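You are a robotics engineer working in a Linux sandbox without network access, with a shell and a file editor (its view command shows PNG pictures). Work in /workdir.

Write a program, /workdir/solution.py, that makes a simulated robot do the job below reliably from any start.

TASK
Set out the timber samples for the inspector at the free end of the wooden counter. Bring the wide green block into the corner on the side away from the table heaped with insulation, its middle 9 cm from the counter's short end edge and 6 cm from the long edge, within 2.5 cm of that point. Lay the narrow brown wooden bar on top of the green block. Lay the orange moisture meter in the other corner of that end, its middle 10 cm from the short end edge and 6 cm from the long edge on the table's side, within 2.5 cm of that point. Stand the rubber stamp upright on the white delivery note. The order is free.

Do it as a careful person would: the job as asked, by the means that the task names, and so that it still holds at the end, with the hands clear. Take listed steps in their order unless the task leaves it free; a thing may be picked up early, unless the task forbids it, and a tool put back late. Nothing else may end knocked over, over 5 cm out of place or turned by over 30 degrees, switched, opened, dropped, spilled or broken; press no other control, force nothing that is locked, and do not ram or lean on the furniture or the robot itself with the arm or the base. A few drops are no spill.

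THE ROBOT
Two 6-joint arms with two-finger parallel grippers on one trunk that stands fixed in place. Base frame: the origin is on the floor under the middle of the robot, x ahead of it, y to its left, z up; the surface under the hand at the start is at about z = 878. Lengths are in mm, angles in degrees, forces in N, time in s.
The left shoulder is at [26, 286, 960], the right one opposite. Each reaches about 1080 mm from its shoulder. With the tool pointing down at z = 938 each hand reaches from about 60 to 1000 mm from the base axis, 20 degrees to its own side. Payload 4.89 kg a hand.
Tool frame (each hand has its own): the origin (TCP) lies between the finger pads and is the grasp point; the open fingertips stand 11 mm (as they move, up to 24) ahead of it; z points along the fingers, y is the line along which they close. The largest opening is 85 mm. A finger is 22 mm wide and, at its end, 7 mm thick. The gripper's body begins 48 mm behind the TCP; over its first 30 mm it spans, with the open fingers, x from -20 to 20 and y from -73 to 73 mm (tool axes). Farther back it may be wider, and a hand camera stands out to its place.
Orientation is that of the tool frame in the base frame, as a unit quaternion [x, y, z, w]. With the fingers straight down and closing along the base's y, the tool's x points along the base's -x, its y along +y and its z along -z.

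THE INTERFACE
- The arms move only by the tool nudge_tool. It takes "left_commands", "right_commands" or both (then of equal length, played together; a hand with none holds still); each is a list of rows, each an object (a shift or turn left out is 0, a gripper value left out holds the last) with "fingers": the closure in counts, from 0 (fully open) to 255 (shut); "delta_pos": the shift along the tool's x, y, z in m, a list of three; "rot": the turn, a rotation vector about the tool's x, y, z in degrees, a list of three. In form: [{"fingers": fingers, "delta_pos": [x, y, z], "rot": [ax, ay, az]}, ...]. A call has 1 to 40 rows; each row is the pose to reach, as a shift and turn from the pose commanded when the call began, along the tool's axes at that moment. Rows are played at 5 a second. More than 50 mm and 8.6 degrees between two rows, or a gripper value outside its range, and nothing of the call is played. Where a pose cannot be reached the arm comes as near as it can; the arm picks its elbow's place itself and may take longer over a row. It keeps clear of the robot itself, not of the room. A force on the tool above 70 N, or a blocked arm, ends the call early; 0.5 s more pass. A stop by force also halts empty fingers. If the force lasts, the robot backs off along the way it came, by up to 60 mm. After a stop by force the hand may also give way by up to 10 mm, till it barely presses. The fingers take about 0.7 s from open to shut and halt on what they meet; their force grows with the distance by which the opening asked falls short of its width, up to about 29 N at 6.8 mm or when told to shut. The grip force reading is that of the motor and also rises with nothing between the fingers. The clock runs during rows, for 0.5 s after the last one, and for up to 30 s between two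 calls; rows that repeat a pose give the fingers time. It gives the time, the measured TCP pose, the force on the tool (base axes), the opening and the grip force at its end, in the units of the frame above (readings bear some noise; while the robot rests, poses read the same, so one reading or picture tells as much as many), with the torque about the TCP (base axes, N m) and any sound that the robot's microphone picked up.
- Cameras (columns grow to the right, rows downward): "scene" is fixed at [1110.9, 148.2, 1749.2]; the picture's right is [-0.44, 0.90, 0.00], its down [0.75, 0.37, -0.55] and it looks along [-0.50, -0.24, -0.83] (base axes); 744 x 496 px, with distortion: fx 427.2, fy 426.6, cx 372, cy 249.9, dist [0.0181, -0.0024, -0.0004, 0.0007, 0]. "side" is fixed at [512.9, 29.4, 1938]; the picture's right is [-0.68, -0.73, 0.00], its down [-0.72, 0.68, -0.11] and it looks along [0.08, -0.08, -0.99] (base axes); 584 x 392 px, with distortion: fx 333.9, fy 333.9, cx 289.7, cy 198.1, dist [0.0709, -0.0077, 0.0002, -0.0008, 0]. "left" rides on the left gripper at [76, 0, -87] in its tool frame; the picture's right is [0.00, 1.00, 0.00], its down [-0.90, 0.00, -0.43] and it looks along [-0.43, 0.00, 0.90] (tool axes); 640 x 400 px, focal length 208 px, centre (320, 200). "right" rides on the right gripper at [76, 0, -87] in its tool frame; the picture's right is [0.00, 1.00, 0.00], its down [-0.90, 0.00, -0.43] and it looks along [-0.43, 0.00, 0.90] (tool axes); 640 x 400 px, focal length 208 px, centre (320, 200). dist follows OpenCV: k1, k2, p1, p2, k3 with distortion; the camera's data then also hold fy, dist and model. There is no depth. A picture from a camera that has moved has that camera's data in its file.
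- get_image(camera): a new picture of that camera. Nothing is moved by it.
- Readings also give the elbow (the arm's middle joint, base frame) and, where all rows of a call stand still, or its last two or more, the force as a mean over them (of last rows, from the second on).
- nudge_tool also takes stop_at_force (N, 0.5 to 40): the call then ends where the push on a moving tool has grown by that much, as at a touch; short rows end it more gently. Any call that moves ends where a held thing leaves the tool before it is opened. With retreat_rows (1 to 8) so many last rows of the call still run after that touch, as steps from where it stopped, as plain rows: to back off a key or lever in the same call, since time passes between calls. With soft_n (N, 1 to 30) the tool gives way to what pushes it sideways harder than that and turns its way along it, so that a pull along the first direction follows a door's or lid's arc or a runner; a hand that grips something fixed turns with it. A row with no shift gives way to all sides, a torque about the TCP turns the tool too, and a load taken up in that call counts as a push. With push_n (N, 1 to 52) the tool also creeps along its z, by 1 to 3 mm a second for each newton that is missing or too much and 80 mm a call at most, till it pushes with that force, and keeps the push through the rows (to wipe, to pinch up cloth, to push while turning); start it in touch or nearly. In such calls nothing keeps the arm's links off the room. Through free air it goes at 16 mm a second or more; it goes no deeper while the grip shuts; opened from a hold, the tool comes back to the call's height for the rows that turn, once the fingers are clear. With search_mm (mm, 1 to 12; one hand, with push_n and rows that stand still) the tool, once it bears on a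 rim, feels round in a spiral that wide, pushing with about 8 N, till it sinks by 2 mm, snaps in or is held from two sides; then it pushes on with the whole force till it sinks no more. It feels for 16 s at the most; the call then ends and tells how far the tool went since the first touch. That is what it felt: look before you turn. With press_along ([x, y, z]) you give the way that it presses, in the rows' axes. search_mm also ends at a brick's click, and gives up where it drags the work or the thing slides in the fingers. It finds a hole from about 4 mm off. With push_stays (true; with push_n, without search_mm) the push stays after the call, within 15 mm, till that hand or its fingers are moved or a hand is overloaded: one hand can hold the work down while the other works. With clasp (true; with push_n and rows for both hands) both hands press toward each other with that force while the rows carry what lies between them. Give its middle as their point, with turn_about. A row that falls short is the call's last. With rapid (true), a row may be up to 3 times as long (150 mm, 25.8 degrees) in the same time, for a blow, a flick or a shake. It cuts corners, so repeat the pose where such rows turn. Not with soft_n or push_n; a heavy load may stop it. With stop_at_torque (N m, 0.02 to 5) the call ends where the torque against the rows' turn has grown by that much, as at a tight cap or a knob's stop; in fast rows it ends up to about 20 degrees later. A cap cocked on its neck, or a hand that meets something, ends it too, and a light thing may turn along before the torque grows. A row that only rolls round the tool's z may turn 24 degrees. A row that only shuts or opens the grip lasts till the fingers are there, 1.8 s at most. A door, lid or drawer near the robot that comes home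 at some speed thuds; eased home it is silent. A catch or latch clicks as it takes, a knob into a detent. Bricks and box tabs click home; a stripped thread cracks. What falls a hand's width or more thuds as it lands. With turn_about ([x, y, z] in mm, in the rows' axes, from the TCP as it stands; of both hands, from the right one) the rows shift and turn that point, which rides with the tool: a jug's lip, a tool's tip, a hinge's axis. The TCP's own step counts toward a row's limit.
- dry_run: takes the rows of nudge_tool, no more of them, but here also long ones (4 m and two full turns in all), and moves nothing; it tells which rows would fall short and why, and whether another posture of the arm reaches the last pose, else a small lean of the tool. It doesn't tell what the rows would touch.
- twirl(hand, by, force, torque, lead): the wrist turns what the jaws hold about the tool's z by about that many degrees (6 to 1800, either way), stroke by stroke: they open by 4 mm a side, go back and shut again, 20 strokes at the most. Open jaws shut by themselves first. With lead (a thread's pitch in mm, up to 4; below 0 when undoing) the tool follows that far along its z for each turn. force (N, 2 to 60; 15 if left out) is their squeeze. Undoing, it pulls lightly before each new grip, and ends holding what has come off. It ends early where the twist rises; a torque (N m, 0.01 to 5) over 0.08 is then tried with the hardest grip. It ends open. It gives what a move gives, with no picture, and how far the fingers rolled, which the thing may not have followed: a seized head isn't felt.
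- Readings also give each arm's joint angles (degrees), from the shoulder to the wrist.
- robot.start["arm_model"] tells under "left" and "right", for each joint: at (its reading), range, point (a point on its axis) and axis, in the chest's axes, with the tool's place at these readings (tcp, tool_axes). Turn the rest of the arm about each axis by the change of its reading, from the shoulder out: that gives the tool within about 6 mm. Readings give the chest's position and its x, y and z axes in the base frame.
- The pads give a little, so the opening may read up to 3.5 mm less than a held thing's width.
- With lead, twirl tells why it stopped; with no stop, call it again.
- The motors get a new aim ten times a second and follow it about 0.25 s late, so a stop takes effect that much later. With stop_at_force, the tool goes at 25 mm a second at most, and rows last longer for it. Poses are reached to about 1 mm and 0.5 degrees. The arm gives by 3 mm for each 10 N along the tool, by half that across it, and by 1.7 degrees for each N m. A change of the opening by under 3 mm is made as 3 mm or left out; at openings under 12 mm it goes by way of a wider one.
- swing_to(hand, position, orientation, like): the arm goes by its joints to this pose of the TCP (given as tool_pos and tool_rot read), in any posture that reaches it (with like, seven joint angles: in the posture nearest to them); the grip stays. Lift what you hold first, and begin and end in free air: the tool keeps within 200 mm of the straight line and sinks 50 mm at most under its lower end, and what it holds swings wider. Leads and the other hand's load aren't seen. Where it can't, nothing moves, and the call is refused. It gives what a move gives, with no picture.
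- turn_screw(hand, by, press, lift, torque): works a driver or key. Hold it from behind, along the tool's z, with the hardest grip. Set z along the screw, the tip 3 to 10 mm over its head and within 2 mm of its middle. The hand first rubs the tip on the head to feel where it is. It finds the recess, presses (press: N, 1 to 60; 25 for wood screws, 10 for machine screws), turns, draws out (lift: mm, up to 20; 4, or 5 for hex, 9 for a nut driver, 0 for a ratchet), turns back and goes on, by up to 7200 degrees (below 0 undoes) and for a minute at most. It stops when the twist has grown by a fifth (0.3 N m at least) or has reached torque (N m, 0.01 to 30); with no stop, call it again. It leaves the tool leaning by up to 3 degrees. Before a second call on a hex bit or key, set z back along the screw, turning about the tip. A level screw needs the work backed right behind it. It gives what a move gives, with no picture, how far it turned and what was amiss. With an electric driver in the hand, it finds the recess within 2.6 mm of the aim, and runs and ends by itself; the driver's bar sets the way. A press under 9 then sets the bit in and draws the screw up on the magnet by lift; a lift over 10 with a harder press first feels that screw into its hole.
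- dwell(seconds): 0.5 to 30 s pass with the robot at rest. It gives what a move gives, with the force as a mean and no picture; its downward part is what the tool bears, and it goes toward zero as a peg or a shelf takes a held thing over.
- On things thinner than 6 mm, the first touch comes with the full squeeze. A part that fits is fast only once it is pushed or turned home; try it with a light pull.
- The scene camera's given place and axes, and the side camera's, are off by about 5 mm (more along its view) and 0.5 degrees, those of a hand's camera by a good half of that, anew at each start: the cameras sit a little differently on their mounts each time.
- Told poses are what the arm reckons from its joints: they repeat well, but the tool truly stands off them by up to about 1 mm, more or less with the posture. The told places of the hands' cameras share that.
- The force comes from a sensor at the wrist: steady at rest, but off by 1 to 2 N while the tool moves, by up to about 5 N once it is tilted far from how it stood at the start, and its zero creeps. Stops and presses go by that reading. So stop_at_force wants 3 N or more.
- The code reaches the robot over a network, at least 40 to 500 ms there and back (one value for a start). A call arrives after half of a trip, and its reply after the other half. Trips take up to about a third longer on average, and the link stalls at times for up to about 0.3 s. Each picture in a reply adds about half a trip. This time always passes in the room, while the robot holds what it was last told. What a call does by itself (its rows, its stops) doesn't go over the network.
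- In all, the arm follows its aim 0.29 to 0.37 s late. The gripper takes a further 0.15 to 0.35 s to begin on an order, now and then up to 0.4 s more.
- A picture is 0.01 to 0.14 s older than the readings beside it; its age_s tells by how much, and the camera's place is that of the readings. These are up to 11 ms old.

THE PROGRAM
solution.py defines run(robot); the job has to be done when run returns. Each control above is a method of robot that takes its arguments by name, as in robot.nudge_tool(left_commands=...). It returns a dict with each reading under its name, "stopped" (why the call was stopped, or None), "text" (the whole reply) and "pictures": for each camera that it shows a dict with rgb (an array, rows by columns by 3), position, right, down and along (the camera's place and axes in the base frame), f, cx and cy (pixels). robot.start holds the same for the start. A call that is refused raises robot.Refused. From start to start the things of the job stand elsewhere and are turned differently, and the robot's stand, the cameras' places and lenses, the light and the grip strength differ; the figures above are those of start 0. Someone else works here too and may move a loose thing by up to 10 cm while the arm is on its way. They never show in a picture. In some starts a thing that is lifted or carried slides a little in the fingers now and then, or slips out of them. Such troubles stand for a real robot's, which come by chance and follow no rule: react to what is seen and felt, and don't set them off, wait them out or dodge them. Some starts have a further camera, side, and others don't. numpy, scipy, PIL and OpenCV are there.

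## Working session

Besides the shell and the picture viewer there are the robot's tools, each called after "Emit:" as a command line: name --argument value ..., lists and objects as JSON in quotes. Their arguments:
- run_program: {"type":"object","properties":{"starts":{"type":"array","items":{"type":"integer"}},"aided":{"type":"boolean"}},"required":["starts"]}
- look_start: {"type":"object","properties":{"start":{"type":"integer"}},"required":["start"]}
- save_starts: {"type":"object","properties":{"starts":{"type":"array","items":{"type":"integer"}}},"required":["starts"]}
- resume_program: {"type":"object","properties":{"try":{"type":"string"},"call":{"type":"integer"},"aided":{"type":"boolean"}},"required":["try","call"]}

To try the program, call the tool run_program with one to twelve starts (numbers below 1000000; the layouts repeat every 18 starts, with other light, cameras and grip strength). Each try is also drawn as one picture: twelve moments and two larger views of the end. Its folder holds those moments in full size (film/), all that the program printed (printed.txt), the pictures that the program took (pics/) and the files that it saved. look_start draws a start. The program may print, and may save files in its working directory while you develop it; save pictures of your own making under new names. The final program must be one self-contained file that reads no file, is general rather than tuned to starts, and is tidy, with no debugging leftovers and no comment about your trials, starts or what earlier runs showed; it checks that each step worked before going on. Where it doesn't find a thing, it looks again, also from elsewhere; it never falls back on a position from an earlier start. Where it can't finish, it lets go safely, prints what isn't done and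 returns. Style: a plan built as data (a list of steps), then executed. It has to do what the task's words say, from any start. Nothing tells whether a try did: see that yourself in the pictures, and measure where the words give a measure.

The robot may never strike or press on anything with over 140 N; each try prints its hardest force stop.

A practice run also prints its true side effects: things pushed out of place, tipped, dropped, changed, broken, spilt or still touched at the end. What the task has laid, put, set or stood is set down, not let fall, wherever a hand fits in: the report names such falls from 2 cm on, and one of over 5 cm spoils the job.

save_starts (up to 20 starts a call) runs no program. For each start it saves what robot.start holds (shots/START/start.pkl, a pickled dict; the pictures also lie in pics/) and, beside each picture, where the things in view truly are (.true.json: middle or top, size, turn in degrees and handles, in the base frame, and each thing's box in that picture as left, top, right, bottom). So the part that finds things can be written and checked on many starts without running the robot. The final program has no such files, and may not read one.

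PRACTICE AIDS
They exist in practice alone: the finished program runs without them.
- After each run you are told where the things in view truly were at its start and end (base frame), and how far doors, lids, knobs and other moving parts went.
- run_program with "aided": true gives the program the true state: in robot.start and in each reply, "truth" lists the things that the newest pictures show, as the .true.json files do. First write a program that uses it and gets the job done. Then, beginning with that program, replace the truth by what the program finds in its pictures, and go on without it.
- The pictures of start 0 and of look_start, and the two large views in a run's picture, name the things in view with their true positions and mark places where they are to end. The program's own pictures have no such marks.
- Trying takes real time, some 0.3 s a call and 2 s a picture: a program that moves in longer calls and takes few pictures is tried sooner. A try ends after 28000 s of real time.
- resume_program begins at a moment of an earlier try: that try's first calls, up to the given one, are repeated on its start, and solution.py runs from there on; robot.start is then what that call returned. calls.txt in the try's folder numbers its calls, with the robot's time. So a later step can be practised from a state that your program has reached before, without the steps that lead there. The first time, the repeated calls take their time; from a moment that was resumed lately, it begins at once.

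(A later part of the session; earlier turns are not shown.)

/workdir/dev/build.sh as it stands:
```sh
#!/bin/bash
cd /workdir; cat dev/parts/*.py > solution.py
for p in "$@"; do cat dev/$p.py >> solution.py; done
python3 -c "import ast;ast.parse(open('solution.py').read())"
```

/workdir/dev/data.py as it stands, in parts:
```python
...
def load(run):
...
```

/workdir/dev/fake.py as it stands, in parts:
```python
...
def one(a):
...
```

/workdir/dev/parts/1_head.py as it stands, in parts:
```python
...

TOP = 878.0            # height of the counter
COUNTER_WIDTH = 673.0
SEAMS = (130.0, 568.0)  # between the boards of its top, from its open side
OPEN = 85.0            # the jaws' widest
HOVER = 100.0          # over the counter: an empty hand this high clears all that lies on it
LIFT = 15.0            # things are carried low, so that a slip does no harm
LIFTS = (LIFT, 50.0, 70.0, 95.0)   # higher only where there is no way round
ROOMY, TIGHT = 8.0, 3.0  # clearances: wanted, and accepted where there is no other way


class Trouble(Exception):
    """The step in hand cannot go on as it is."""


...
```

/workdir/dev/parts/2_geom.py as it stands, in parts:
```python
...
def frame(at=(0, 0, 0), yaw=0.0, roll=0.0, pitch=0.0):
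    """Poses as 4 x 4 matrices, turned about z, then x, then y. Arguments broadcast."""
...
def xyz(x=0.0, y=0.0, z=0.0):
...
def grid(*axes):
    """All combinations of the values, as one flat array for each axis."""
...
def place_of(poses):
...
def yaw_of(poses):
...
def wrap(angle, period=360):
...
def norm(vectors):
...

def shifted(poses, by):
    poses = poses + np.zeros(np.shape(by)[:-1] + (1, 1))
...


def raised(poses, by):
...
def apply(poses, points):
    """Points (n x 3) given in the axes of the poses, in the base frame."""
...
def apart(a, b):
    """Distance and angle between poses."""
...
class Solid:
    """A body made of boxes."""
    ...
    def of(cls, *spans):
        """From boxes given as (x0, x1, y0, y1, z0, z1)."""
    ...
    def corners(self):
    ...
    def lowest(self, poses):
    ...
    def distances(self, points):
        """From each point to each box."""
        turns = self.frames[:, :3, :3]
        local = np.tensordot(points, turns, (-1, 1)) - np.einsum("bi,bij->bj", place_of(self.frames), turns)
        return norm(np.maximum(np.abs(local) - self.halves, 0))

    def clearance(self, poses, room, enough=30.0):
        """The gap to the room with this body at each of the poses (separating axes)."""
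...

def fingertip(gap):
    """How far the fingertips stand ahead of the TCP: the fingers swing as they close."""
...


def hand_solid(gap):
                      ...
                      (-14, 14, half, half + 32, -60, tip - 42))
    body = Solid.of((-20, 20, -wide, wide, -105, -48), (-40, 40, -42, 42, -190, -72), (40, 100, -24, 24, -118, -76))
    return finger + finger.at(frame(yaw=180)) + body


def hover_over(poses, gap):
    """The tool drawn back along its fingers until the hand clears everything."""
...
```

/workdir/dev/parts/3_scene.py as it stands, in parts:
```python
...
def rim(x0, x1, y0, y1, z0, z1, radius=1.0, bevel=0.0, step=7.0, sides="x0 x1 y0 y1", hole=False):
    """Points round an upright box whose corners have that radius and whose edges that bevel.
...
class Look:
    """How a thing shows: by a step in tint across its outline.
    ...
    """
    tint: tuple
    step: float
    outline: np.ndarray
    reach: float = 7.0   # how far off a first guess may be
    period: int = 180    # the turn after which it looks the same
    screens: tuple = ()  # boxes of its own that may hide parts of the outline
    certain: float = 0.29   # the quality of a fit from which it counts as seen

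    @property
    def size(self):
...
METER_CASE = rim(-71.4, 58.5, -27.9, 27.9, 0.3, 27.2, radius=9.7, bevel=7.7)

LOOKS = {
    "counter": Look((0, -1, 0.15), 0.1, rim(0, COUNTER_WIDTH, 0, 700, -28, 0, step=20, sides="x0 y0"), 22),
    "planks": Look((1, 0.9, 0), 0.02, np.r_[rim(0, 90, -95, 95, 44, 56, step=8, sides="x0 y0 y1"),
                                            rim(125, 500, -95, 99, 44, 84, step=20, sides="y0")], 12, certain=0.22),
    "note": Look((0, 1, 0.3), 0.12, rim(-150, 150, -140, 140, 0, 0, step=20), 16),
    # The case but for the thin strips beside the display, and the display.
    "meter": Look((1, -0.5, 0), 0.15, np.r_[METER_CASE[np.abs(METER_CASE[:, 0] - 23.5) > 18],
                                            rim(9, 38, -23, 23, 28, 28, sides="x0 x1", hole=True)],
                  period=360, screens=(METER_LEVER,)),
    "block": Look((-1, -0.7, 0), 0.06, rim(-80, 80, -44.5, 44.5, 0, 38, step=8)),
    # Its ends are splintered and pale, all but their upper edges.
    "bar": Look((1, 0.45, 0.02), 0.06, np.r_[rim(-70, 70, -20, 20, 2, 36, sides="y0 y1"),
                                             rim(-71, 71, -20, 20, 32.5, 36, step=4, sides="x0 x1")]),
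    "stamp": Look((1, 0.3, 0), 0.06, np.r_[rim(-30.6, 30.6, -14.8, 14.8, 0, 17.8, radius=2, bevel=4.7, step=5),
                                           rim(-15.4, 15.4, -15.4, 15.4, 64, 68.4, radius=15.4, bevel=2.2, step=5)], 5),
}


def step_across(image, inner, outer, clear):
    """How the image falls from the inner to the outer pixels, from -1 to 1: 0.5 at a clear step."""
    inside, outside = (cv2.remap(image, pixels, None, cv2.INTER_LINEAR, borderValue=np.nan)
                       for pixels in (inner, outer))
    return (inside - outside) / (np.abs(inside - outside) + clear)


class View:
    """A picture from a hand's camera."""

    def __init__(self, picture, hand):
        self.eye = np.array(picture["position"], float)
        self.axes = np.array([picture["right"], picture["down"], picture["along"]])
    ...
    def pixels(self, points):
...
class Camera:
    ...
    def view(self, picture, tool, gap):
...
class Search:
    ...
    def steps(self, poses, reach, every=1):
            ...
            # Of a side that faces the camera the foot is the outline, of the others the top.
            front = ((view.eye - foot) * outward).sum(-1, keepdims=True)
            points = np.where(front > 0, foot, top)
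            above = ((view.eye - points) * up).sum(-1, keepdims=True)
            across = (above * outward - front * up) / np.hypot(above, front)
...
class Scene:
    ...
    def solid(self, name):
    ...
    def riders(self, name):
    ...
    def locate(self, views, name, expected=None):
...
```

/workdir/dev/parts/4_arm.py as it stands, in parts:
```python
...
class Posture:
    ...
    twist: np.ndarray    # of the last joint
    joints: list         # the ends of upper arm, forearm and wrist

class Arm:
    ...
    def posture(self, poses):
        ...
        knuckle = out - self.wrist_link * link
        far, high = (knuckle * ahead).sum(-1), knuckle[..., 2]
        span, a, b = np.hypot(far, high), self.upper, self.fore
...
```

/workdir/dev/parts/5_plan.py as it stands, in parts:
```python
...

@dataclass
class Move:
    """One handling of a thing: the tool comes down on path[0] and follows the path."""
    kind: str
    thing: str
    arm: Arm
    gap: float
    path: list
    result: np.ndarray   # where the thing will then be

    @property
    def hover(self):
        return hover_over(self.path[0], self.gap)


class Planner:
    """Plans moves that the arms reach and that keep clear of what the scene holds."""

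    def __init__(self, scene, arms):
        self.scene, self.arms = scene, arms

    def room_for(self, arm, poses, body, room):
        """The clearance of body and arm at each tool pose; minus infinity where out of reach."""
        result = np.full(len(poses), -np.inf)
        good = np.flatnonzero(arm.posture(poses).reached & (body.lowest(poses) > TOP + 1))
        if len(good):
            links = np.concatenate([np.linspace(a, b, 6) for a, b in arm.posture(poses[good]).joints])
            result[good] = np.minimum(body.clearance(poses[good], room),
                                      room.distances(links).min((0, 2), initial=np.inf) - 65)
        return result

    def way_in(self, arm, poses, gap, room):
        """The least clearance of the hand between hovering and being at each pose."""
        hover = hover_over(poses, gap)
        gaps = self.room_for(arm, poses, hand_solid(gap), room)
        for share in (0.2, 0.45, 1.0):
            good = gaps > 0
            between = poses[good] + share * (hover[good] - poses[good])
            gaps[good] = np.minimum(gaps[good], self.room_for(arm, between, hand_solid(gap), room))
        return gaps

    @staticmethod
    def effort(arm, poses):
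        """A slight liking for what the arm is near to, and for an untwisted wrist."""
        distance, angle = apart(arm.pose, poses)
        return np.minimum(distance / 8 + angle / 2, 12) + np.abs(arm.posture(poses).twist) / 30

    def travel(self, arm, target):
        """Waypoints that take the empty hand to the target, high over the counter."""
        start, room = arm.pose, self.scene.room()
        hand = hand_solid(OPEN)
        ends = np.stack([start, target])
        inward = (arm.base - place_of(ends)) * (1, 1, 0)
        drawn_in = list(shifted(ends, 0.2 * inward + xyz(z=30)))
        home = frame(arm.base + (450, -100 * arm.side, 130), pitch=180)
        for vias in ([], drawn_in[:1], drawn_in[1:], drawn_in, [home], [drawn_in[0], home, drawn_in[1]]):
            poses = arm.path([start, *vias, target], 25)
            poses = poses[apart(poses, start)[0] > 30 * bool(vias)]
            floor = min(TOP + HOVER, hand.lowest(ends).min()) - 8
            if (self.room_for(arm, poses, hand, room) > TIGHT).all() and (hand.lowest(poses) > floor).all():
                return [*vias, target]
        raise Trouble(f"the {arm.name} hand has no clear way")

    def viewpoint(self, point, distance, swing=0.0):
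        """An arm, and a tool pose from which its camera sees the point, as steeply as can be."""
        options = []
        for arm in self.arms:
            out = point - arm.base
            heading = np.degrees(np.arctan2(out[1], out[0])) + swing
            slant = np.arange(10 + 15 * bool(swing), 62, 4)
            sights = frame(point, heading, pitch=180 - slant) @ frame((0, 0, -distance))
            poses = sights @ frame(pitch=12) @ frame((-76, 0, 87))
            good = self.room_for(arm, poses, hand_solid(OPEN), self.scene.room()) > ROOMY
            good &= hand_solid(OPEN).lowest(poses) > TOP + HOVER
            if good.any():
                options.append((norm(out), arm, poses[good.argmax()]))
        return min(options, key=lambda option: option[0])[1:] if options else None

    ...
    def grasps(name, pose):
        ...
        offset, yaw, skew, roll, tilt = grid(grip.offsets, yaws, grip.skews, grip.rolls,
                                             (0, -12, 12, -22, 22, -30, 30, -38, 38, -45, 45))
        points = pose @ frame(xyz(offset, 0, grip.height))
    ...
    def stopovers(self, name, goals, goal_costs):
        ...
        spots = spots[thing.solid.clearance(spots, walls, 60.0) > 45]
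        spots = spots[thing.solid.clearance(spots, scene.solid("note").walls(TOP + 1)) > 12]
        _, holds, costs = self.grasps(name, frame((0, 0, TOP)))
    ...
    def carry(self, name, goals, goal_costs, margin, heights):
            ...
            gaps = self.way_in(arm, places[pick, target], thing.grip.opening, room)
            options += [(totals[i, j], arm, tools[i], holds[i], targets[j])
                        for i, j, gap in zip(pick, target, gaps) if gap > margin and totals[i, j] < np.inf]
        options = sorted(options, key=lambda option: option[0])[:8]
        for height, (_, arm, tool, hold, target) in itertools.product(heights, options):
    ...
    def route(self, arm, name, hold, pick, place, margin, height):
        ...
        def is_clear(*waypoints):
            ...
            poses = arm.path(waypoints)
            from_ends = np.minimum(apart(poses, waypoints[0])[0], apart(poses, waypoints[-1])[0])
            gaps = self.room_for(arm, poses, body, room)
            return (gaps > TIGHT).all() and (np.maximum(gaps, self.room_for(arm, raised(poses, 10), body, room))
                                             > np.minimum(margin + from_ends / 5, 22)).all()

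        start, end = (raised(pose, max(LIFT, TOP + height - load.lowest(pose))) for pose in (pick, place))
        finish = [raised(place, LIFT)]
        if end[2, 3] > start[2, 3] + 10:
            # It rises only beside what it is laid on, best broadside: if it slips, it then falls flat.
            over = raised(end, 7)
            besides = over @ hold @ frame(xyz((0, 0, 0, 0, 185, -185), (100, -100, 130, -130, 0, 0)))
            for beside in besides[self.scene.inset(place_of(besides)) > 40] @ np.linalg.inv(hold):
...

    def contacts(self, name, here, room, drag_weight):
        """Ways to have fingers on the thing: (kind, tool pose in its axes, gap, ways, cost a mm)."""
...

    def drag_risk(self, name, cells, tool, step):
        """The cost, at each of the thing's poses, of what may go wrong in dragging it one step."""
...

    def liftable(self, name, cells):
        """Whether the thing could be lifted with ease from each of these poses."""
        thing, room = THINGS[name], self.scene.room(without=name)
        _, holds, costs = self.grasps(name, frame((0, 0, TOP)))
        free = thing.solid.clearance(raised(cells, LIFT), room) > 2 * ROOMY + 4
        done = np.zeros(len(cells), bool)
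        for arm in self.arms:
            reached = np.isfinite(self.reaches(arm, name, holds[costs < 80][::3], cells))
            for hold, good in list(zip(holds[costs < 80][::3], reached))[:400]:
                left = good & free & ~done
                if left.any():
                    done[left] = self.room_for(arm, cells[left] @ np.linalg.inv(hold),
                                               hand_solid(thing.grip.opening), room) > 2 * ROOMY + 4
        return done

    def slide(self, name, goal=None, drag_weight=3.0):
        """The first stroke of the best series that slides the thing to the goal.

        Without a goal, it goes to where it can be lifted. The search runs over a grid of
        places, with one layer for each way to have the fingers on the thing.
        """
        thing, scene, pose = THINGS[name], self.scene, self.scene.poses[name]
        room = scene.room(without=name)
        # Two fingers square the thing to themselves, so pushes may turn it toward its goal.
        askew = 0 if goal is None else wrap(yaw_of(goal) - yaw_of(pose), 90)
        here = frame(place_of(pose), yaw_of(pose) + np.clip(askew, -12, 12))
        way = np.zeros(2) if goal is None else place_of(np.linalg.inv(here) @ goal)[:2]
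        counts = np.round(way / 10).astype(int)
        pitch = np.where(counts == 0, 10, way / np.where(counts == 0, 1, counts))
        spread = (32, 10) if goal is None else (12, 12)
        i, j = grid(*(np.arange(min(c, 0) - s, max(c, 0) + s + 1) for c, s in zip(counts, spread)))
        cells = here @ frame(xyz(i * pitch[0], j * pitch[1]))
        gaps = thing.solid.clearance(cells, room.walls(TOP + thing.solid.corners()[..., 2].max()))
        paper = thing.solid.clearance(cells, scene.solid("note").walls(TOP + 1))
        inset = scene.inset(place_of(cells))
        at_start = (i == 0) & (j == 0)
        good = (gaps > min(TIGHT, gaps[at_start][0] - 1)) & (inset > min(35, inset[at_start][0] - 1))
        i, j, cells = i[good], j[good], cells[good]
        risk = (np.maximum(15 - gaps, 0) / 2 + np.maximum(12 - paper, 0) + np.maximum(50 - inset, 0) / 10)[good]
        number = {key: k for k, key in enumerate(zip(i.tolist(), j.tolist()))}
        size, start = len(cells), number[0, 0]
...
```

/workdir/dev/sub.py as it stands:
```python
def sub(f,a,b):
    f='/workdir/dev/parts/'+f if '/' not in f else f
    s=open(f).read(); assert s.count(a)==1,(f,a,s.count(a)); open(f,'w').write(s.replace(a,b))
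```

```bash
cd /workdir && cp -r dev/parts /tmp/parts_before && dev/py dev/fake.py 0 1 | sed 's/([a-z]*?[0-9]*s)/?/g; s/([0-9]*s)//g' | sort > /tmp/before.txt
cat > /tmp/e.py <<'E'
from sub import sub
def between(f,a,b=None):
    s=open('/workdir/dev/parts/'+f).read(); return s[s.index(a):s.index(b) if b else None]
sub('1_head.py',between('1_head.py','TOP = 878.0','class Trouble'),'''TOP = 878.0               # height of the counter
COUNTER_WIDTH = 673.0
SEAMS = (130.0, 568.0)    # between the boards of its top, from its open side
OPEN = 85.0               # the jaws' widest
HOVER = 100.0             # an empty hand this far over the counter clears all that lies on it
LIFT = 15.0               # things are carried low, so that a slip does no harm,
LIFTS = (LIFT, 50.0, 70.0, 95.0)   # and higher only where there is no way round
ROOMY, TIGHT = 8.0, 3.0   # clearances: wanted, and accepted where there is no other way


''')
sub('2_geom.py',between('2_geom.py','@dataclass\nclass Grip','def fingertip'),'''@dataclass
class Grip:
    """How a thing is taken, and how far the hand may depart from coming straight down on it."""
    height: float
    width: float
    opening: float
    depth: float            # of the fingertips beyond that height
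    offsets: tuple = (0,)   # along its length
    skews: tuple = (0,)     # of the jaws against its sides; closing turns the thing
    rolls: tuple = (0,)
    round: bool = False


@dataclass
class Thing:
    """Its origin is under its middle, its x along its length; its first box is its body."""
    solid: Solid
    grip: Grip = None
    press_points: tuple = ()   # where a finger may press on its top to drag it
    push_ways: tuple = ()      # directions in which the fingers may push it

    @property
    def height(self):
        return 2 * self.solid.halves[0, 2]


def either_way(*values):
    return (0, *(sign * value for value in values for sign in (-1, 1)))


ALONG, ACROSS = ((1, 0), (-1, 0)), ((0, 1), (0, -1))
METER_LEVER = (-51, -30, -8, 8, 28, 55)

# In the order in which they are looked for: what is easily told from the rest comes first.
THINGS = {
    # The pile of flooring planks, from the end of the one that juts out furthest.
    "planks": Thing(
        Solid.of((0, 870, -95, 95, 42, 56), (102, 862, -91, 99, 70, 84))
        + Solid.of((0, 710, -95, 95, 56, 70)).at(frame((118, -2, 0), -2))
        + Solid.of((0, 1200, -95, 115, 0, 42)).at(frame((183, 45, 0), -4))),
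    "note": Thing(Solid.of((-150, 150, -140, 140, 0, 1))),
    # Case, power lever, measuring pins.
    "meter": Thing(
        Solid.of((-71.5, 58.5, -28, 28, 0, 28), METER_LEVER, (58, 71.5, -14, 14, 10, 18)),
        Grip(height=16, width=56, opening=OPEN, depth=11,
             offsets=(0, 12), skews=either_way(8, 15, 22), rolls=either_way(5, 9, 13)),
        press_points=((0, 0),), push_ways=ACROSS),
    # Wider than the jaws open, so it is slid.
    "block": Thing(
        Solid.of((-80, 80, -44.5, 44.5, 0, 38)),
        press_points=tuple(itertools.product(either_way(28, 55), either_way(14, 27))),
        push_ways=ALONG + ACROSS),
    "bar": Thing(
        Solid.of((-70, 70, -20, 20, 0, 38)),
        Grip(height=22, width=40, opening=68, depth=13, offsets=either_way(15, 30)),
        press_points=tuple(itertools.product(either_way(18, 35, 50), either_way(8))),
        push_ways=ACROSS),
    # Foot, stem, knob.
    "stamp": Thing(
        Solid.of((-31, 31, -16, 16, 0, 20), (-9, 9, -9, 9, 20, 46), (-15, 15, -15, 15, 46, 78)),
        Grip(height=62, width=31, opening=70, depth=18, round=True)),
}


''')
sub('2_geom.py','''    body = Solid.of((-20, 20, -wide, wide, -105, -48), (-40, 40, -42, 42, -190, -72), (40, 100, -24, 24, -118, -76))
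    return finger + finger.at(frame(yaw=180)) + body''','''    body = Solid.of((-20, 20, -wide, wide, -105, -48), (-40, 40, -42, 42, -190, -72))
    camera = Solid.of((40, 100, -24, 24, -118, -76))
    return finger + finger.at(frame(yaw=180)) + body + camera''')
sub('2_geom.py','''        local = np.tensordot(points, turns, (-1, 1)) - np.einsum("bi,bij->bj", place_of(self.frames), turns)
''','''        middles = np.einsum("bi,bij->bj", place_of(self.frames), turns)
        local = np.tensordot(points, turns, (-1, 1)) - middles
''')
sub('3_scene.py',between('3_scene.py','    tint: tuple\n','    @property\n    def size'),'''    tint: tuple
    step: float
    outline: np.ndarray
    reach: float = 7.0      # how far off a first guess may be
    period: int = 180       # the turn after which it looks the same
    screens: tuple = ()     # boxes of its own that may hide parts of the outline
    certain: float = 0.29   # the quality of a fit from which it counts as seen

''')
sub('3_scene.py',between('3_scene.py','LOOKS = {','def step_across'),'''LOOKS = {
    "counter": Look(
        tint=(0, -1, 0.15), step=0.1, reach=22,
        outline=rim(0, COUNTER_WIDTH, 0, 700, -28, 0, step=20, sides="x0 y0")),
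    "planks": Look(
        tint=(1, 0.9, 0), step=0.02, reach=12, certain=0.22,
        outline=np.r_[rim(0, 90, -95, 95, 44, 56, step=8, sides="x0 y0 y1"),
                      rim(125, 500, -95, 99, 44, 84, step=20, sides="y0")]),
    "note": Look(
        tint=(0, 1, 0.3), step=0.12, reach=16, outline=rim(-150, 150, -140, 140, 0, 0, step=20)),
    # The case but for the thin strips beside the display, and the display.
    "meter": Look(
        tint=(1, -0.5, 0), step=0.15, period=360, screens=(METER_LEVER,),
        outline=np.r_[METER_CASE[np.abs(METER_CASE[:, 0] - 23.5) > 18],
                      rim(9, 38, -23, 23, 28, 28, sides="x0 x1", hole=True)]),
    "block": Look(tint=(-1, -0.7, 0), step=0.06, outline=rim(-80, 80, -44.5, 44.5, 0, 38, step=8)),
    # Its ends are splintered and pale, all but their upper edges.
    "bar": Look(
        tint=(1, 0.45, 0.02), step=0.06,
        outline=np.r_[rim(-70, 70, -20, 20, 2, 36, sides="y0 y1"),
                      rim(-71, 71, -20, 20, 32.5, 36, step=4, sides="x0 x1")]),
    # Foot and knob.
    "stamp": Look(
        tint=(1, 0.3, 0), step=0.06, reach=5,
        outline=np.r_[rim(-30.6, 30.6, -14.8, 14.8, 0, 17.8, radius=2, bevel=4.7, step=5),
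                      rim(-15.4, 15.4, -15.4, 15.4, 64, 68.4, radius=15.4, bevel=2.2, step=5)]),
}


''')
sub('5_plan.py','''                                             (0, -12, 12, -22, 22, -30, 30, -38, 38, -45, 45))''','''                                             either_way(12, 22, 30, 38, 45))''')
sub('5_plan.py',between('5_plan.py','    def contacts(self','    def drag_risk'),'''    @staticmethod
    def pushes(name):
        """Ways to set both fingers against a side of the thing."""
        thing, contacts = THINGS[name], []
        middle, halves = place_of(thing.solid.frames[0]) * (1, 1, 0), thing.solid.halves[0]
        for way, flip in itertools.product(thing.push_ways, (0, 180)):
            back, side = halves[:2] if way[0] else halves[1::-1]
            for gap, weight in ((min(2 * side - 32, 70), 1.0), (22, 1.5)):
                at = middle - xyz(*way) * (back + 11) + xyz(z=8 + fingertip(gap))
                tool = frame(at, 90 * way[1] + flip, pitch=180)
                camera_behind = tool[:2, 0] @ way < 0
                contacts.append(Contact("push", tool, shifted(tool, -20 * xyz(*way)), gap, [way],
                                        weight + 0.3 * camera_behind))
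        return contacts

    def drags(self, name, here, weight):
        """Each arm's best ways to press the shut fingers on the thing's top."""
        thing, scene, contacts = THINGS[name], self.scene, []
        index, yaw, tilt = grid(range(len(thing.press_points)), range(0, 360, 30), (0, -30, 30, 42))
        points = xyz(*np.array(thing.press_points)[index].T, thing.height)
        tools = frame(points, yaw, pitch=180 + tilt) @ frame((0, 0, -fingertip(0)))
        tools = raised(tools, 11 * np.abs(np.sin(np.radians(tilt))))
        body = sum(map(scene.solid, scene.riders(name)), scene.solid(name))
        own = hand_solid(0).clearance(raised(scene.poses[name] @ tools, 6), body)
        # Narrow things would tip if dragged sideways.
        ways = [way for way in WAYS if thing.solid.halves[0, 1] > 40 or not way[1]]
        for arm in self.arms:
            gaps = self.way_in(arm, here @ tools, 0, scene.room(without=name))
            costs = (norm(points[:, :2] * (0.25, 0.5)) + np.abs(tilt) + yaw % 90 / 5
                     + 3 * np.maximum(20 - gaps, 0) + self.effort(arm, here @ tools))
            good = np.flatnonzero((gaps > TIGHT) & (own > 5))
            contacts += [Contact("drag", tool, tool, 0, ways, weight)
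                         for tool in tools[good[np.argsort(costs[good])[:2]]]]
        return contacts

''')
sub('5_plan.py',between('5_plan.py','    def liftable(self'),'''    def liftable(self, name, cells):
        """Whether the thing could be lifted with ease from each of these poses."""
        thing, room = THINGS[name], self.scene.room(without=name)
        _, holds, costs = self.grasps(name, frame((0, 0, TOP)))
        holds, hand, wanted = holds[costs < 80][::3], hand_solid(thing.grip.opening), 2 * ROOMY + 4
        free = thing.solid.clearance(raised(cells, LIFT), room) > wanted
        done = np.zeros(len(cells), bool)
        for arm in self.arms:
            for hold, reached in zip(holds, np.isfinite(self.reaches(arm, name, holds, cells))):
                left = reached & free & ~done
                if left.any():
                    tools = cells[left] @ np.linalg.inv(hold)
                    done[left] = self.room_for(arm, tools, hand, room) > wanted
        return done

    def lattice(self, name, goal):
        """The places over which the thing may slide, in rows along its own axes."""
        thing, scene, pose = THINGS[name], self.scene, self.scene.poses[name]
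        # Two fingers square the thing to themselves, so pushes may turn it toward its goal.
        askew = 0 if goal is None else wrap(yaw_of(goal) - yaw_of(pose), 90)
        here = frame(place_of(pose), yaw_of(pose) + np.clip(askew, -12, 12))
        way = np.zeros(2) if goal is None else place_of(np.linalg.inv(here) @ goal)[:2]
        counts = np.round(way / 10).astype(int)
        pitch = np.where(counts == 0, 10, way / np.where(counts == 0, 1, counts))
        spread = (32, 10) if goal is None else (12, 12)
        i, j = grid(*(np.arange(min(c, 0) - s, max(c, 0) + s + 1) for c, s in zip(counts, spread)))
        cells = here @ frame(xyz(i * pitch[0], j * pitch[1]))

        walls = scene.room(without=name).walls(TOP + thing.solid.corners()[..., 2].max())
        gaps, inset = thing.solid.clearance(cells, walls), scene.inset(place_of(cells))
        paper = thing.solid.clearance(cells, scene.solid("note").walls(TOP + 1))
        risks = (np.maximum(15 - gaps, 0) / 2 + np.maximum(12 - paper, 0)
                 + np.maximum(50 - inset, 0) / 10)
        start = np.argmax((i == 0) & (j == 0))
        good = (gaps > min(TIGHT, gaps[start] - 1)) & (inset > min(35, inset[start] - 1))
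        i, j, cells = i[good], j[good], cells[good]

        number = {key: k for k, key in enumerate(zip(i.tolist(), j.tolist()))}
        neighbours = {(a, b): np.array([number.get((p + a, q + b), -1) for p, q in number])
                      for a, b in WAYS}
        ends = self.liftable(name, cells) if goal is None else (i == counts[0]) & (j == counts[1])
        return Lattice(cells, risks[good], neighbours, number[0, 0], np.flatnonzero(ends))

    def strokes(self, name, lattice, contact, arm, first):
        """Edges (tails, heads, costs) into, out of and within the layer that begins at first."""
        cells, room = lattice.cells, self.scene.room(without=name)
        clear, enter = (
            np.where(arm.posture(hover_over(cells @ tool, contact.gap)).reached,
                     self.room_for(arm, cells @ tool, hand_solid(contact.gap), room), -np.inf)
            for tool in (contact.tool, contact.entry))
        enter = np.minimum(clear, enter)
        toll = 120 + 25 * np.maximum(14 - enter, 0) + 3 * self.effort(arm, cells @ contact.entry)
        entries, exits = np.flatnonzero(enter > TIGHT), np.flatnonzero(clear > TIGHT)
        edges = [(entries, first + entries, toll[entries]), (first + exits, exits, np.ones(len(exits)))]
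        for way in contact.ways:
            to = lattice.neighbours[way]
            can = np.flatnonzero((clear > TIGHT) & (to >= 0) & (clear[to] > TIGHT))
            costs = 10 * norm(way) * (contact.weight + lattice.risks + np.maximum(12 - clear, 0) / 2)[to]
            if contact.kind == "drag":
                costs += self.drag_risk(name, cells, contact.tool, xyz(*way))
            edges.append((first + can, first + to[can], costs[can]))
        return edges

    def slide(self, name, goal, drag_weight):
        """The first stroke of the best series that slides the thing to the goal.

        Without a goal, it goes to where it can be lifted. The search runs over one layer of
        the lattice for the thing alone, and one more for each way to have the fingers on it.
        """
        lattice = self.lattice(name, goal)
        here, size = lattice.cells[lattice.start], len(lattice.cells)
        contacts = self.pushes(name) + self.drags(name, here, drag_weight)
        layers = list(itertools.product(contacts, self.arms))
        edges = [edge for k, (contact, arm) in enumerate(layers, 1)
                 for edge in self.strokes(name, lattice, contact, arm, k * size)]
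        tails, heads, costs = map(np.concatenate, zip(*edges))
        graph = sparse.csr_matrix((costs, (tails, heads)), shape=((len(layers) + 1) * size,) * 2)
        totals, before = dijkstra(graph, indices=lattice.start, return_predecessors=True)
        ends = lattice.ends[np.isfinite(totals[lattice.ends]) & (lattice.ends != lattice.start)]
        if not len(ends):
            return None

        nodes = [ends[totals[ends].argmin()]]
        while before[nodes[0]] != lattice.start:
            nodes.insert(0, before[nodes[0]])
        contact, arm = layers[nodes[0] // size - 1]
        stroke = [lattice.cells[node % size] for node in itertools.takewhile(lambda n: n >= size, nodes)]
        every = 7 if contact.kind == "push" else 2
        path = [cell @ contact.tool for cell in (*stroke[every:-1:every], stroke[-1])]
        return Move(contact.kind, name, arm, contact.gap, [here @ contact.entry, *path], stroke[-1])

''')
sub('5_plan.py','''class Planner:
''','''@dataclass
class Contact:
    """A way to have the fingers on a thing that is slid. Poses are in the thing's axes."""
    kind: str
    tool: np.ndarray
    entry: np.ndarray    # where the tool comes down
    gap: float
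    ways: list           # in which it can move the thing
    weight: float        # the cost of a millimetre


@dataclass
class Lattice:
    """Poses of a thing that is slid; start, ends and neighbours are indices into them."""
    cells: np.ndarray
    risks: np.ndarray
    neighbours: dict     # for each of the WAYS; -1 where there is none
    start: int
    ends: np.ndarray


WAYS = [way for way in itertools.product((-1, 0, 1), repeat=2) if any(way)]


class Planner:
''')
E
dev/py /tmp/e.py && dev/py dev/fake.py 0 1 | sed 's/([a-z]*?[0-9]*s)/?/g; s/([0-9]*s)//g' | sort > /tmp/after.txt; diff /tmp/before.txt /tmp/after.txt; wc -l /tmp/after.txt; awk 'length>100 {print FILENAME": "FNR": "$0}' dev/parts/*.py | sed 's#dev/parts/##'
```

```text
36 /tmp/after.txt
3_scene.py: 109:     """A hand's camera. The dark edges of the open fingers show how far it sits off its told place."""
3_scene.py: 118:         self.edges = [np.r_[points, points * (1, -1, 1)] for points in (edge - outward, edge + outward)]
3_scene.py: 123:             inner, outer = (view.pixels(apply(tool, points - self.offsets[:, None])) for points in self.edges)
3_scene.py: 130:     """Looks for one thing in some views. Of equal fits, it takes the one nearest to the expected."""
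3_scene.py: 148:             inner, outer = (view.pixels(points + (outline[:, 6:] + way * reach) * across) for way in (-1, 1))
3_scene.py: 153:         """Each outline point in sight speaks for the pose if it shows a clear step, else against it."""
3_scene.py: 223:         """A search for the thing that leaves out where the others are. The bar may lie on the block."""
3_scene.py: 244:             x, y, yaw = grid(np.arange(0, 500, step), np.arange(250, 750, step), np.arange(70, 110, turn))
3_scene.py: 254:         """Looks for the thing, near where it is expected if that is given. Returns whether it was found."""
3_scene.py: 281:             if near and self.is_gone(view, other, in_sight=0.45) and self.locate([view], other, pose):
4_arm.py: 20:         self.upper, self.fore = (norm(np.cross(points[j] - points[i], axes[1])) for i, j in ((1, 3), (3, 4)))
4_arm.py: 57:         rise = np.arctan2(high, far) + np.arccos(np.clip((a * a + span ** 2 - b * b) / (2 * a * span), -1, 1))
4_arm.py: 59:         twist = np.degrees(np.arctan2((np.cross(front, link) * fingers).sum(-1), (link * front).sum(-1)))
4_arm.py: 62:         return Posture((bend > 16) & (bend < 150) & (np.abs(twist) < 166) & (square > 0.5) & (far > 110),
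4_arm.py: 64:                        [(self.base + inward, elbow + inward), (elbow, knuckle - inward), (knuckle, wrist)])
4_arm.py: 80:         return np.concatenate([self.line(a, b, step, turn_step) for a, b in zip(waypoints, waypoints[1:])])
5_plan.py: 53:             links = np.concatenate([np.linspace(a, b, 6) for a, b in arm.posture(poses[good]).joints])
5_plan.py: 82:         for vias in ([], drawn_in[:1], drawn_in[1:], drawn_in, [home], [drawn_in[0], home, drawn_in[1]]):
5_plan.py: 86:             if (self.room_for(arm, poses, hand, room) > TIGHT).all() and (hand.lowest(poses) > floor).all():
5_plan.py: 150:         x, y, yaw = grid(np.arange(100, COUNTER_WIDTH - 90, 45), np.arange(100, 800, 45), np.arange(0, 360, 30))
5_plan.py: 163:             onward = np.minimum(onward, (to_goal[:, None] + self.reaches(arm, name, holds, further)).min(0))
5_plan.py: 177:         targets, target_costs = np.concatenate([goals, spots]), np.concatenate([goal_costs, spot_costs])
5_plan.py: 185:             totals = costs[:, None] + target_costs + self.reaches(arm, name, holds, targets) + turns / 15
5_plan.py: 189:                         for i, j, gap in zip(pick, target, gaps) if gap > margin and totals[i, j] < np.inf]
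5_plan.py: 199:         """Waypoints from over the pick to over the place: at that height, and round what is in the way."""
5_plan.py: 209:             return (gaps > TIGHT).all() and (np.maximum(gaps, self.room_for(arm, raised(poses, 10), body, room))
5_plan.py: 212:         start, end = (raised(pose, max(LIFT, TOP + height - load.lowest(pose))) for pose in (pick, place))
5_plan.py: 215:             # It rises only beside what it is laid on, best broadside: if it slips, it then falls flat.
5_plan.py: 217:             besides = over @ hold @ frame(xyz((0, 0, 0, 0, 185, -185), (100, -100, 130, -130, 0, 0)))
5_plan.py: 247:         over_note = thing.solid.clearance(lowered @ hold, self.scene.solid("note").walls(TOP + 1)) < 0
5_plan.py: 358:         edges = [(entries, first + entries, toll[entries]), (first + exits, exits, np.ones(len(exits)))]
5_plan.py: 362:             costs = 10 * norm(way) * (contact.weight + lattice.risks + np.maximum(12 - clear, 0) / 2)[to]
5_plan.py: 391:         stroke = [lattice.cells[node % size] for node in itertools.takewhile(lambda n: n >= size, nodes)]
6_job.py: 62:         """Looks over the free end of the counter, and again from other sides if anything is missing."""
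6_job.py: 71:         """Looks for a thing that was lost from sight: from several sides, then all over the counter."""
6_job.py: 86:         """Looks in the middle of a move, which ends if anything is not where it is believed to be."""
6_job.py: 131:         """Takes the held thing along. Wherever it could be set down, looks whether it slides in the jaws."""
6_job.py: 180:         """Follows the path at the hand's present height, as long as the thing keeps with the hand."""
6_job.py: 204:         """Whether the thing was last seen upright in its place, within that share of the tolerance."""
6_job.py: 238:             if self.scene.change_since(before) > 2.5 + replans or not move.arm.is_at(move.hover, 8, 4):
6_job.py: 251:         """Goes through the plan in rounds, first doing what is easy, and surveys the result of each."""
6_job.py: 260:                 if round_number < 2 and any(s.thing == step.on and not self.is_done(s) for s in plan):
```

```bash
cd /workdir && cat > /tmp/e.py <<'E'
from sub import sub
S3,S4,S5,S6='3_scene.py','4_arm.py','5_plan.py','6_job.py'
sub(S3,'''A hand's camera. The dark edges of the open fingers show how far it sits off its told place.''','''A hand's camera. The edges of the open fingers show how far it is off its told place.''')
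sub(S3,'''        self.edges = [np.r_[points, points * (1, -1, 1)] for points in (edge - outward, edge + outward)]
''','''        self.edges = [np.r_[one, one * (1, -1, 1)] for one in (edge - outward, edge + outward)]
''')
sub(S3,'''            inner, outer = (view.pixels(apply(tool, points - self.offsets[:, None])) for points in self.edges)
''','''            inner, outer = (view.pixels(apply(tool, points - self.offsets[:, None]))
                            for points in self.edges)
''')
sub(S3,'Looks for one thing in some views. Of equal fits, it takes the one nearest to the expected.','Looks for one thing in some views, with a liking for poses near the expected one.')
sub(S3,'''            inner, outer = (view.pixels(points + (outline[:, 6:] + way * reach) * across) for way in (-1, 1))
''','''            points += outline[:, 6:] * across
            inner, outer = (view.pixels(points + way * reach * across) for way in (-1, 1))
''')
sub(S3,'Each outline point in sight speaks for the pose if it shows a clear step, else against it.','An outline point in sight speaks for a pose if it shows a clear step, else against it.')
sub(S3,'A search for the thing that leaves out where the others are. The bar may lie on the block.','A search that leaves out what may hide the thing. The bar may lie on the block.')
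sub(S3,'''            x, y, yaw = grid(np.arange(0, 500, step), np.arange(250, 750, step), np.arange(70, 110, turn))
''','''            x, y, yaw = grid(np.arange(0, 500, step), np.arange(250, 750, step),
                             np.arange(70, 110, turn))
''')
sub(S3,'Looks for the thing, near where it is expected if that is given. Returns whether it was found.','Looks for the thing, near an expected pose if one is given. Returns whether found.')
sub(S3,'''            if near and self.is_gone(view, other, in_sight=0.45) and self.locate([view], other, pose):
                if apart(pose, self.poses[other])[0] < 22:
''','''            if near and self.is_gone(view, other, in_sight=0.45):
                self.locate([view], other, pose)
                if apart(pose, self.poses[other])[0] < 22:
''')
sub(S4,'''        self.upper, self.fore = (norm(np.cross(points[j] - points[i], axes[1])) for i, j in ((1, 3), (3, 4)))
''','''        self.upper, self.fore = norm(np.cross(points[[3, 4]] - points[[1, 3]], axes[1]))
''')
sub(S4,'''        rise = np.arctan2(high, far) + np.arccos(np.clip((a * a + span ** 2 - b * b) / (2 * a * span), -1, 1))
''','''        rise = np.arccos(np.clip((a * a + span ** 2 - b * b) / (2 * a * span), -1, 1))
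        rise += np.arctan2(high, far)
''')
sub(S4,'''        twist = np.degrees(np.arctan2((np.cross(front, link) * fingers).sum(-1), (link * front).sum(-1)))
''','''        twist = np.degrees(np.arctan2(dot(np.cross(front, link), fingers), dot(link, front)))
''')
sub(S4,'far, high = (knuckle * ahead).sum(-1), knuckle','far, high = dot(knuckle, ahead), knuckle')
sub('2_geom.py','''def shifted(poses, by):''','''def dot(a, b):
    return (a * b).sum(-1)


def shifted(poses, by):''')
sub(S3,'front = ((view.eye - foot) * outward).sum(-1, keepdims=True)','front = dot(view.eye - foot, outward)[..., None]')
sub(S3,'above = ((view.eye - points) * up).sum(-1, keepdims=True)','above = dot(view.eye - points, up)[..., None]')
sub(S4,'''        return Posture((bend > 16) & (bend < 150) & (np.abs(twist) < 166) & (square > 0.5) & (far > 110),
                       np.degrees(heading) + twist, twist,
                       [(self.base + inward, elbow + inward), (elbow, knuckle - inward), (knuckle, wrist)])
''','''        reached = (bend > 16) & (bend < 150) & (np.abs(twist) < 166) & (square > 0.5) & (far > 110)
        links = [(self.base + inward, elbow + inward), (elbow, knuckle - inward), (knuckle, wrist)]
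        return Posture(reached, np.degrees(heading) + twist, twist, links)
''')
sub(S4,'    joints: list         # the ends','    links: list          # the ends')
sub(S4,'''        return np.concatenate([self.line(a, b, step, turn_step) for a, b in zip(waypoints, waypoints[1:])])
''','''        pairs = zip(waypoints, waypoints[1:])
        return np.concatenate([self.line(start, end, step, turn_step) for start, end in pairs])
''')
sub(S5,'''            links = np.concatenate([np.linspace(a, b, 6) for a, b in arm.posture(poses[good]).joints])
            result[good] = np.minimum(body.clearance(poses[good], room),
                                      room.distances(links).min((0, 2), initial=np.inf) - 65)
''','''            links = arm.posture(poses[good]).links
            points = np.concatenate([np.linspace(start, end, 6) for start, end in links])
            result[good] = np.minimum(body.clearance(poses[good], room),
                                      room.distances(points).min((0, 2), initial=np.inf) - 65)
''')
sub(S5,'''        drawn_in = list(shifted(ends, 0.2 * inward + xyz(z=30)))
''','''        near_start, near_target = shifted(ends, 0.2 * inward + xyz(z=30))
''')
sub(S5,'''        for vias in ([], drawn_in[:1], drawn_in[1:], drawn_in, [home], [drawn_in[0], home, drawn_in[1]]):
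''','''        floor = min(TOP + HOVER, hand.lowest(ends).min()) - 8
        for vias in ([], [near_start], [near_target], [near_start, near_target],
                     [home], [near_start, home, near_target]):
''')
sub(S5,'''            floor = min(TOP + HOVER, hand.lowest(ends).min()) - 8
            if (self.room_for(arm, poses, hand, room) > TIGHT).all() and (hand.lowest(poses) > floor).all():
''','''            if ((self.room_for(arm, poses, hand, room) > TIGHT) & (hand.lowest(poses) > floor)).all():
''')
sub(S5,'''        x, y, yaw = grid(np.arange(100, COUNTER_WIDTH - 90, 45), np.arange(100, 800, 45), np.arange(0, 360, 30))
''','''        x, y, yaw = grid(np.arange(100, COUNTER_WIDTH - 90, 45), range(100, 800, 45),
                         range(0, 360, 30))
''')
sub(S5,'''            onward = np.minimum(onward, (to_goal[:, None] + self.reaches(arm, name, holds, further)).min(0))
''','''            from_spots = to_goal[:, None] + self.reaches(arm, name, holds, further)
            onward = np.minimum(onward, from_spots.min(0))
''')
sub(S5,'''targets, target_costs = np.concatenate([goals, spots]), np.concatenate([goal_costs, spot_costs])''','''targets, target_costs = np.concatenate([goals, spots]), np.r_[goal_costs, spot_costs]''')
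sub(S5,'''            totals = costs[:, None] + target_costs + self.reaches(arm, name, holds, targets) + turns / 15
''','''            totals = costs[:, None] + target_costs + self.reaches(arm, name, holds, targets)
            totals += turns / 15
''')
sub(S5,'''            options += [(totals[i, j], arm, tools[i], holds[i], targets[j])
                        for i, j, gap in zip(pick, target, gaps) if gap > margin and totals[i, j] < np.inf]
''','''            good = (gaps > margin) & np.isfinite(totals[pick, target])
            options += [(totals[i, j], arm, tools[i], holds[i], targets[j])
                        for i, j in zip(pick[good], target[good])]
''')
sub(S5,'Waypoints from over the pick to over the place: at that height, and round what is in the way.','Waypoints from over the pick to over the place, at that height and round obstacles.')
sub(S5,'''            from_ends = np.minimum(apart(poses, waypoints[0])[0], apart(poses, waypoints[-1])[0])
            gaps = self.room_for(arm, poses, body, room)
            return (gaps > TIGHT).all() and (np.maximum(gaps, self.room_for(arm, raised(poses, 10), body, room))
                                             > np.minimum(margin + from_ends / 5, 22)).all()

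        start, end = (raised(pose, max(LIFT, TOP + height - load.lowest(pose))) for pose in (pick, place))
''','''            gaps = self.room_for(arm, poses, body, room)
            if gaps.min() <= TIGHT:
                return False
            from_ends = np.minimum(apart(poses, waypoints[0])[0], apart(poses, waypoints[-1])[0])
            gaps = np.maximum(gaps, self.room_for(arm, raised(poses, 10), body, room))
            return (gaps > np.minimum(margin + from_ends / 5, 22)).all()

        start, end = (raised(pose, max(LIFT, TOP + height - load.lowest(pose)))
                      for pose in (pick, place))
''')
sub(S5,'''            # It rises only beside what it is laid on, best broadside: if it slips, it then falls flat.
''','''            # It rises only beside what it is to lie on, and goes over the edge broadside if it
            # can: should it slip there, it then falls flat.
''')
sub(S5,'''            besides = over @ hold @ frame(xyz((0, 0, 0, 0, 185, -185), (100, -100, 130, -130, 0, 0)))
''','''            offsets = xyz((0, 0, 0, 0, 185, -185), (100, -100, 130, -130, 0, 0))
            besides = over @ hold @ frame(offsets)
''')
sub(S5,'''        over_note = thing.solid.clearance(lowered @ hold, self.scene.solid("note").walls(TOP + 1)) < 0
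''','''        over_note = self.off_note(move.thing, lowered @ hold) < 0
''')
sub(S5,'''thing.solid.clearance(spots, scene.solid("note").walls(TOP + 1)) > 12''','''self.off_note(name, spots) > 12''')
sub(S5,'''thing.solid.clearance(cells, scene.solid("note").walls(TOP + 1))''','''self.off_note(name, cells)''')
sub(S5,'''    @staticmethod
    def effort(''','''    def off_note(self, name, poses):
        """How far the thing is beside the note at each of these poses."""
        return THINGS[name].solid.clearance(poses, self.scene.solid("note").walls(TOP + 1))

    @staticmethod
    def effort(''')
sub(S5,'''        edges = [(entries, first + entries, toll[entries]), (first + exits, exits, np.ones(len(exits)))]
''','''        edges = [(entries, first + entries, toll[entries]),
                 (first + exits, exits, np.ones(len(exits)))]
        rates = contact.weight + lattice.risks + np.maximum(12 - clear, 0) / 2
''')
sub(S5,'''10 * norm(way) * (contact.weight + lattice.risks + np.maximum(12 - clear, 0) / 2)[to]''','''10 * norm(way) * rates[to]''')
sub(S5,'''        stroke = [lattice.cells[node % size] for node in itertools.takewhile(lambda n: n >= size, nodes)]
''','''        in_touch = itertools.takewhile(lambda node: node >= size, nodes)
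        stroke = [lattice.cells[node % size] for node in in_touch]
''')
sub(S6,'Looks over the free end of the counter, and again from other sides if anything is missing.','Looks over the counter\'s free end, and again from other sides if anything is missing.')
sub(S6,'Looks for a thing that was lost from sight: from several sides, then all over the counter.','Looks for a thing that was lost from sight: from several sides, then all over.')
sub(S6,'Looks in the middle of a move, which ends if anything is not where it is believed to be.','Looks during a move, which ends if anything is not where it is believed to be.')
sub(S6,'Takes the held thing along. Wherever it could be set down, looks whether it slides in the jaws.','Takes the held thing along, and looks before each leg whether it slides in the jaws.')
sub(S6,'Follows the path at the hand\'s present height, as long as the thing keeps with the hand.','Follows the path at the hand\'s present height, as long as the thing keeps with it.')
sub(S6,'Whether the thing was last seen upright in its place, within that share of the tolerance.','Whether the thing was last seen in its place, within that share of the tolerance.')
sub(S6,'''            if self.scene.change_since(before) > 2.5 + replans or not move.arm.is_at(move.hover, 8, 4):
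''','''            changed = self.scene.change_since(before) > 2.5 + replans
            if changed or not move.arm.is_at(move.hover, 8, 4):
''')
sub(S6,'Goes through the plan in rounds, first doing what is easy, and surveys the result of each.','Goes through the plan in rounds, first doing what is easy, and surveys each result.')
sub(S6,'''                if round_number < 2 and any(s.thing == step.on and not self.is_done(s) for s in plan):
''','''                waits = any(other.thing == step.on and not self.is_done(other) for other in plan)
                if waits and round_number < 2:
''')
E
dev/py /tmp/e.py && dev/py dev/fake.py 0 1 | sed 's/([a-z]*?[0-9]*s)/?/g; s/([0-9]*s)//g' | sort > /tmp/after.txt; diff /tmp/before.txt /tmp/after.txt; wc -l /tmp/after.txt; awk 'length>100 {print FILENAME": "FNR": "$0}' dev/parts/*.py
```

```text
36 /tmp/after.txt
dev/parts/5_plan.py: 92:             if ((self.room_for(arm, poses, hand, room) > TIGHT) & (hand.lowest(poses) > floor)).all():
```

```bash
cd /workdir && cat > /tmp/e.py <<'E'
from sub import sub
sub('5_plan.py','''            if ((self.room_for(arm, poses, hand, room) > TIGHT) & (hand.lowest(poses) > floor)).all():
''','''            gaps = self.room_for(arm, poses, hand, room)
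            if gaps.min() > TIGHT and hand.lowest(poses).min() > floor:
''')
E
dev/py /tmp/e.py
cat > dev/fault_drop.py <<'E'

# ======== dev: lets the bar fall at the block's edge, once
_follow = Arm.follow
DROPPED = []
def _follow2(self, poses, **options):
    sc = JOB[0].scene
    if not DROPPED and "block" in sc.poses and 35 < self.gap < 44 and not options:
        d = norm((place_of(poses) - place_of(sc.poses["block"]))[:, :2])
        if d.min() < 20:
            want = 44 + 8 * (int(sc.poses["bar"][0, 3] * 1000) % 2)
            k = np.argmax(d < want + 14)
            last = shifted(poses[k], (place_of(poses[k + 1]) - place_of(poses[k])) * (d[k] - want) / (d[k] - d[k + 1]))
            _follow(self, np.concatenate([poses[:k + 1], last[None]])); DROPPED.append(1); print("DROP at", want)
            self.set_fingers(60); _follow(self, raised(self.pose, 12)[None]); self.set_fingers(0)
            return "left the tool"
    return _follow(self, poses, **options)
Arm.follow = _follow2
E
dev/build.sh log fault_drop
```

```text
(no output)
```

Emit:
run_program --starts '[4,9]' --aided true

```text
start 4: the program ran to its end; ended at 458 s after 253 calls; force stops 0; side effects: none; picture: runs/012_start4/film.png
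truly, at the start (base frame, mm): moisture meter middle [1007.0, -18.0, 892.0], turned 0.0 degrees; counter frame middle [737.0, 603.0, 439.0], turned -90.0 degrees; rubber stamp middle [433.0, -233.0, 917.0], turned 87.0 degrees; delivery note middle [770.0, -140.0, 878.0], its own corners [[581.0, -60.0, 878.0], [677.0, -323.0, 878.0], [959.0, -220.0, 878.0], [863.0, 43.0, 878.0]], 100% lying open; treated block middle [521.0, -102.0, 897.0], turned -90.0 degrees; rough cleat middle [872.0, 160.0, 897.0], turned -21.0 degrees
truly, at the end (base frame, mm): moisture meter middle [1043.0, -50.0, 892.0], turned -19.0 degrees; counter frame middle [737.0, 603.0, 439.0], turned -90.0 degrees; rubber stamp middle [770.0, -140.0, 917.0], turned 79.0 degrees; delivery note middle [770.0, -140.0, 878.0], its own corners [[581.0, -60.0, 878.0], [677.0, -323.0, 878.0], [959.0, -220.0, 878.0], [863.0, 43.0, 878.0]], 100% lying open; treated block middle [459.0, -261.0, 897.0], turned -90.0 degrees; rough cleat middle [457.0, -261.0, 935.0], turned -90.0 degrees; flooring plank middle [540.0, 580.0, 955.0], turned -83.0 degrees; flooring plank middle [560.0, 575.0, 941.0], turned -85.0 degrees; flooring plank middle [550.0, 535.0, 927.0], turned -83.0 degrees; flooring plank middle [500.0, 895.0, 885.0], turned -87.0 degrees
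truly, parts that move: moisture meter power switch turns from 0 (shut) to 50 (open) degrees: -0 at the start, -0 to -0 on the way, -0 at the end
#16 carry stamp r
#57 push block r
#76 push block r
#92 carry bar l
Moving the bar: it slides in the jaws; looking again.
#109 carry bar l
DROP at 44
Moving the bar: it slipped out; looking again.
#165 carry bar l
#183 carry meter r
   STOP 196 stopped in row 3 (right hand): the held thing left the tool; the commanded pose is now the measured one
Moving the meter: it slipped out; looking again.
Not done: lay the moisture meter in the corner on the table's side (no clear way to move the meter was found).

start 9: the program ran to its end; ended at 409 s after 213 calls; force stops 0; side effects: none; picture: runs/012_start9/film.png
truly, at the start (base frame, mm): moisture meter middle [911.0, 274.0, 892.0], turned 0.0 degrees; counter frame middle [687.0, 753.0, 439.0], turned -90.0 degrees; rubber stamp middle [471.0, -152.0, 917.0], turned -68.0 degrees; delivery note middle [720.0, 10.0, 878.0], its own corners [[531.0, 90.0, 878.0], [627.0, -173.0, 878.0], [909.0, -70.0, 878.0], [813.0, 193.0, 878.0]], 100% lying open; treated block middle [389.0, 41.0, 897.0], turned -90.0 degrees; rough cleat middle [833.0, 317.0, 897.0], turned -83.0 degrees
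truly, at the end (base frame, mm): moisture meter middle [961.0, -103.0, 892.0], turned 29.0 degrees; counter frame middle [687.0, 753.0, 439.0], turned -90.0 degrees; rubber stamp middle [721.0, 11.0, 917.0], turned -72.0 degrees; delivery note middle [720.0, 10.0, 878.0], its own corners [[531.0, 90.0, 878.0], [627.0, -173.0, 878.0], [909.0, -70.0, 878.0], [813.0, 193.0, 878.0]], 100% lying open; treated block middle [408.0, -109.0, 897.0], turned -90.0 degrees; rough cleat middle [406.0, -112.0, 935.0], turned -90.0 degrees; flooring plank middle [490.0, 730.0, 955.0], turned -83.0 degrees; flooring plank middle [510.0, 725.0, 941.0], turned -85.0 degrees; flooring plank middle [500.0, 685.0, 927.0], turned -83.0 degrees
truly, parts that move: moisture meter power switch turns from 0 (shut) to 50 (open) degrees: -0 at the start, -0 to -0 on the way, -0 at the end
#15 carry stamp r
#53 push block l
#70 push block r
#90 carry bar l
DROP at 44
Moving the bar: it slipped out; looking again.
#148 carry bar l
#166 carry meter l
Everything was seen in its place.
```

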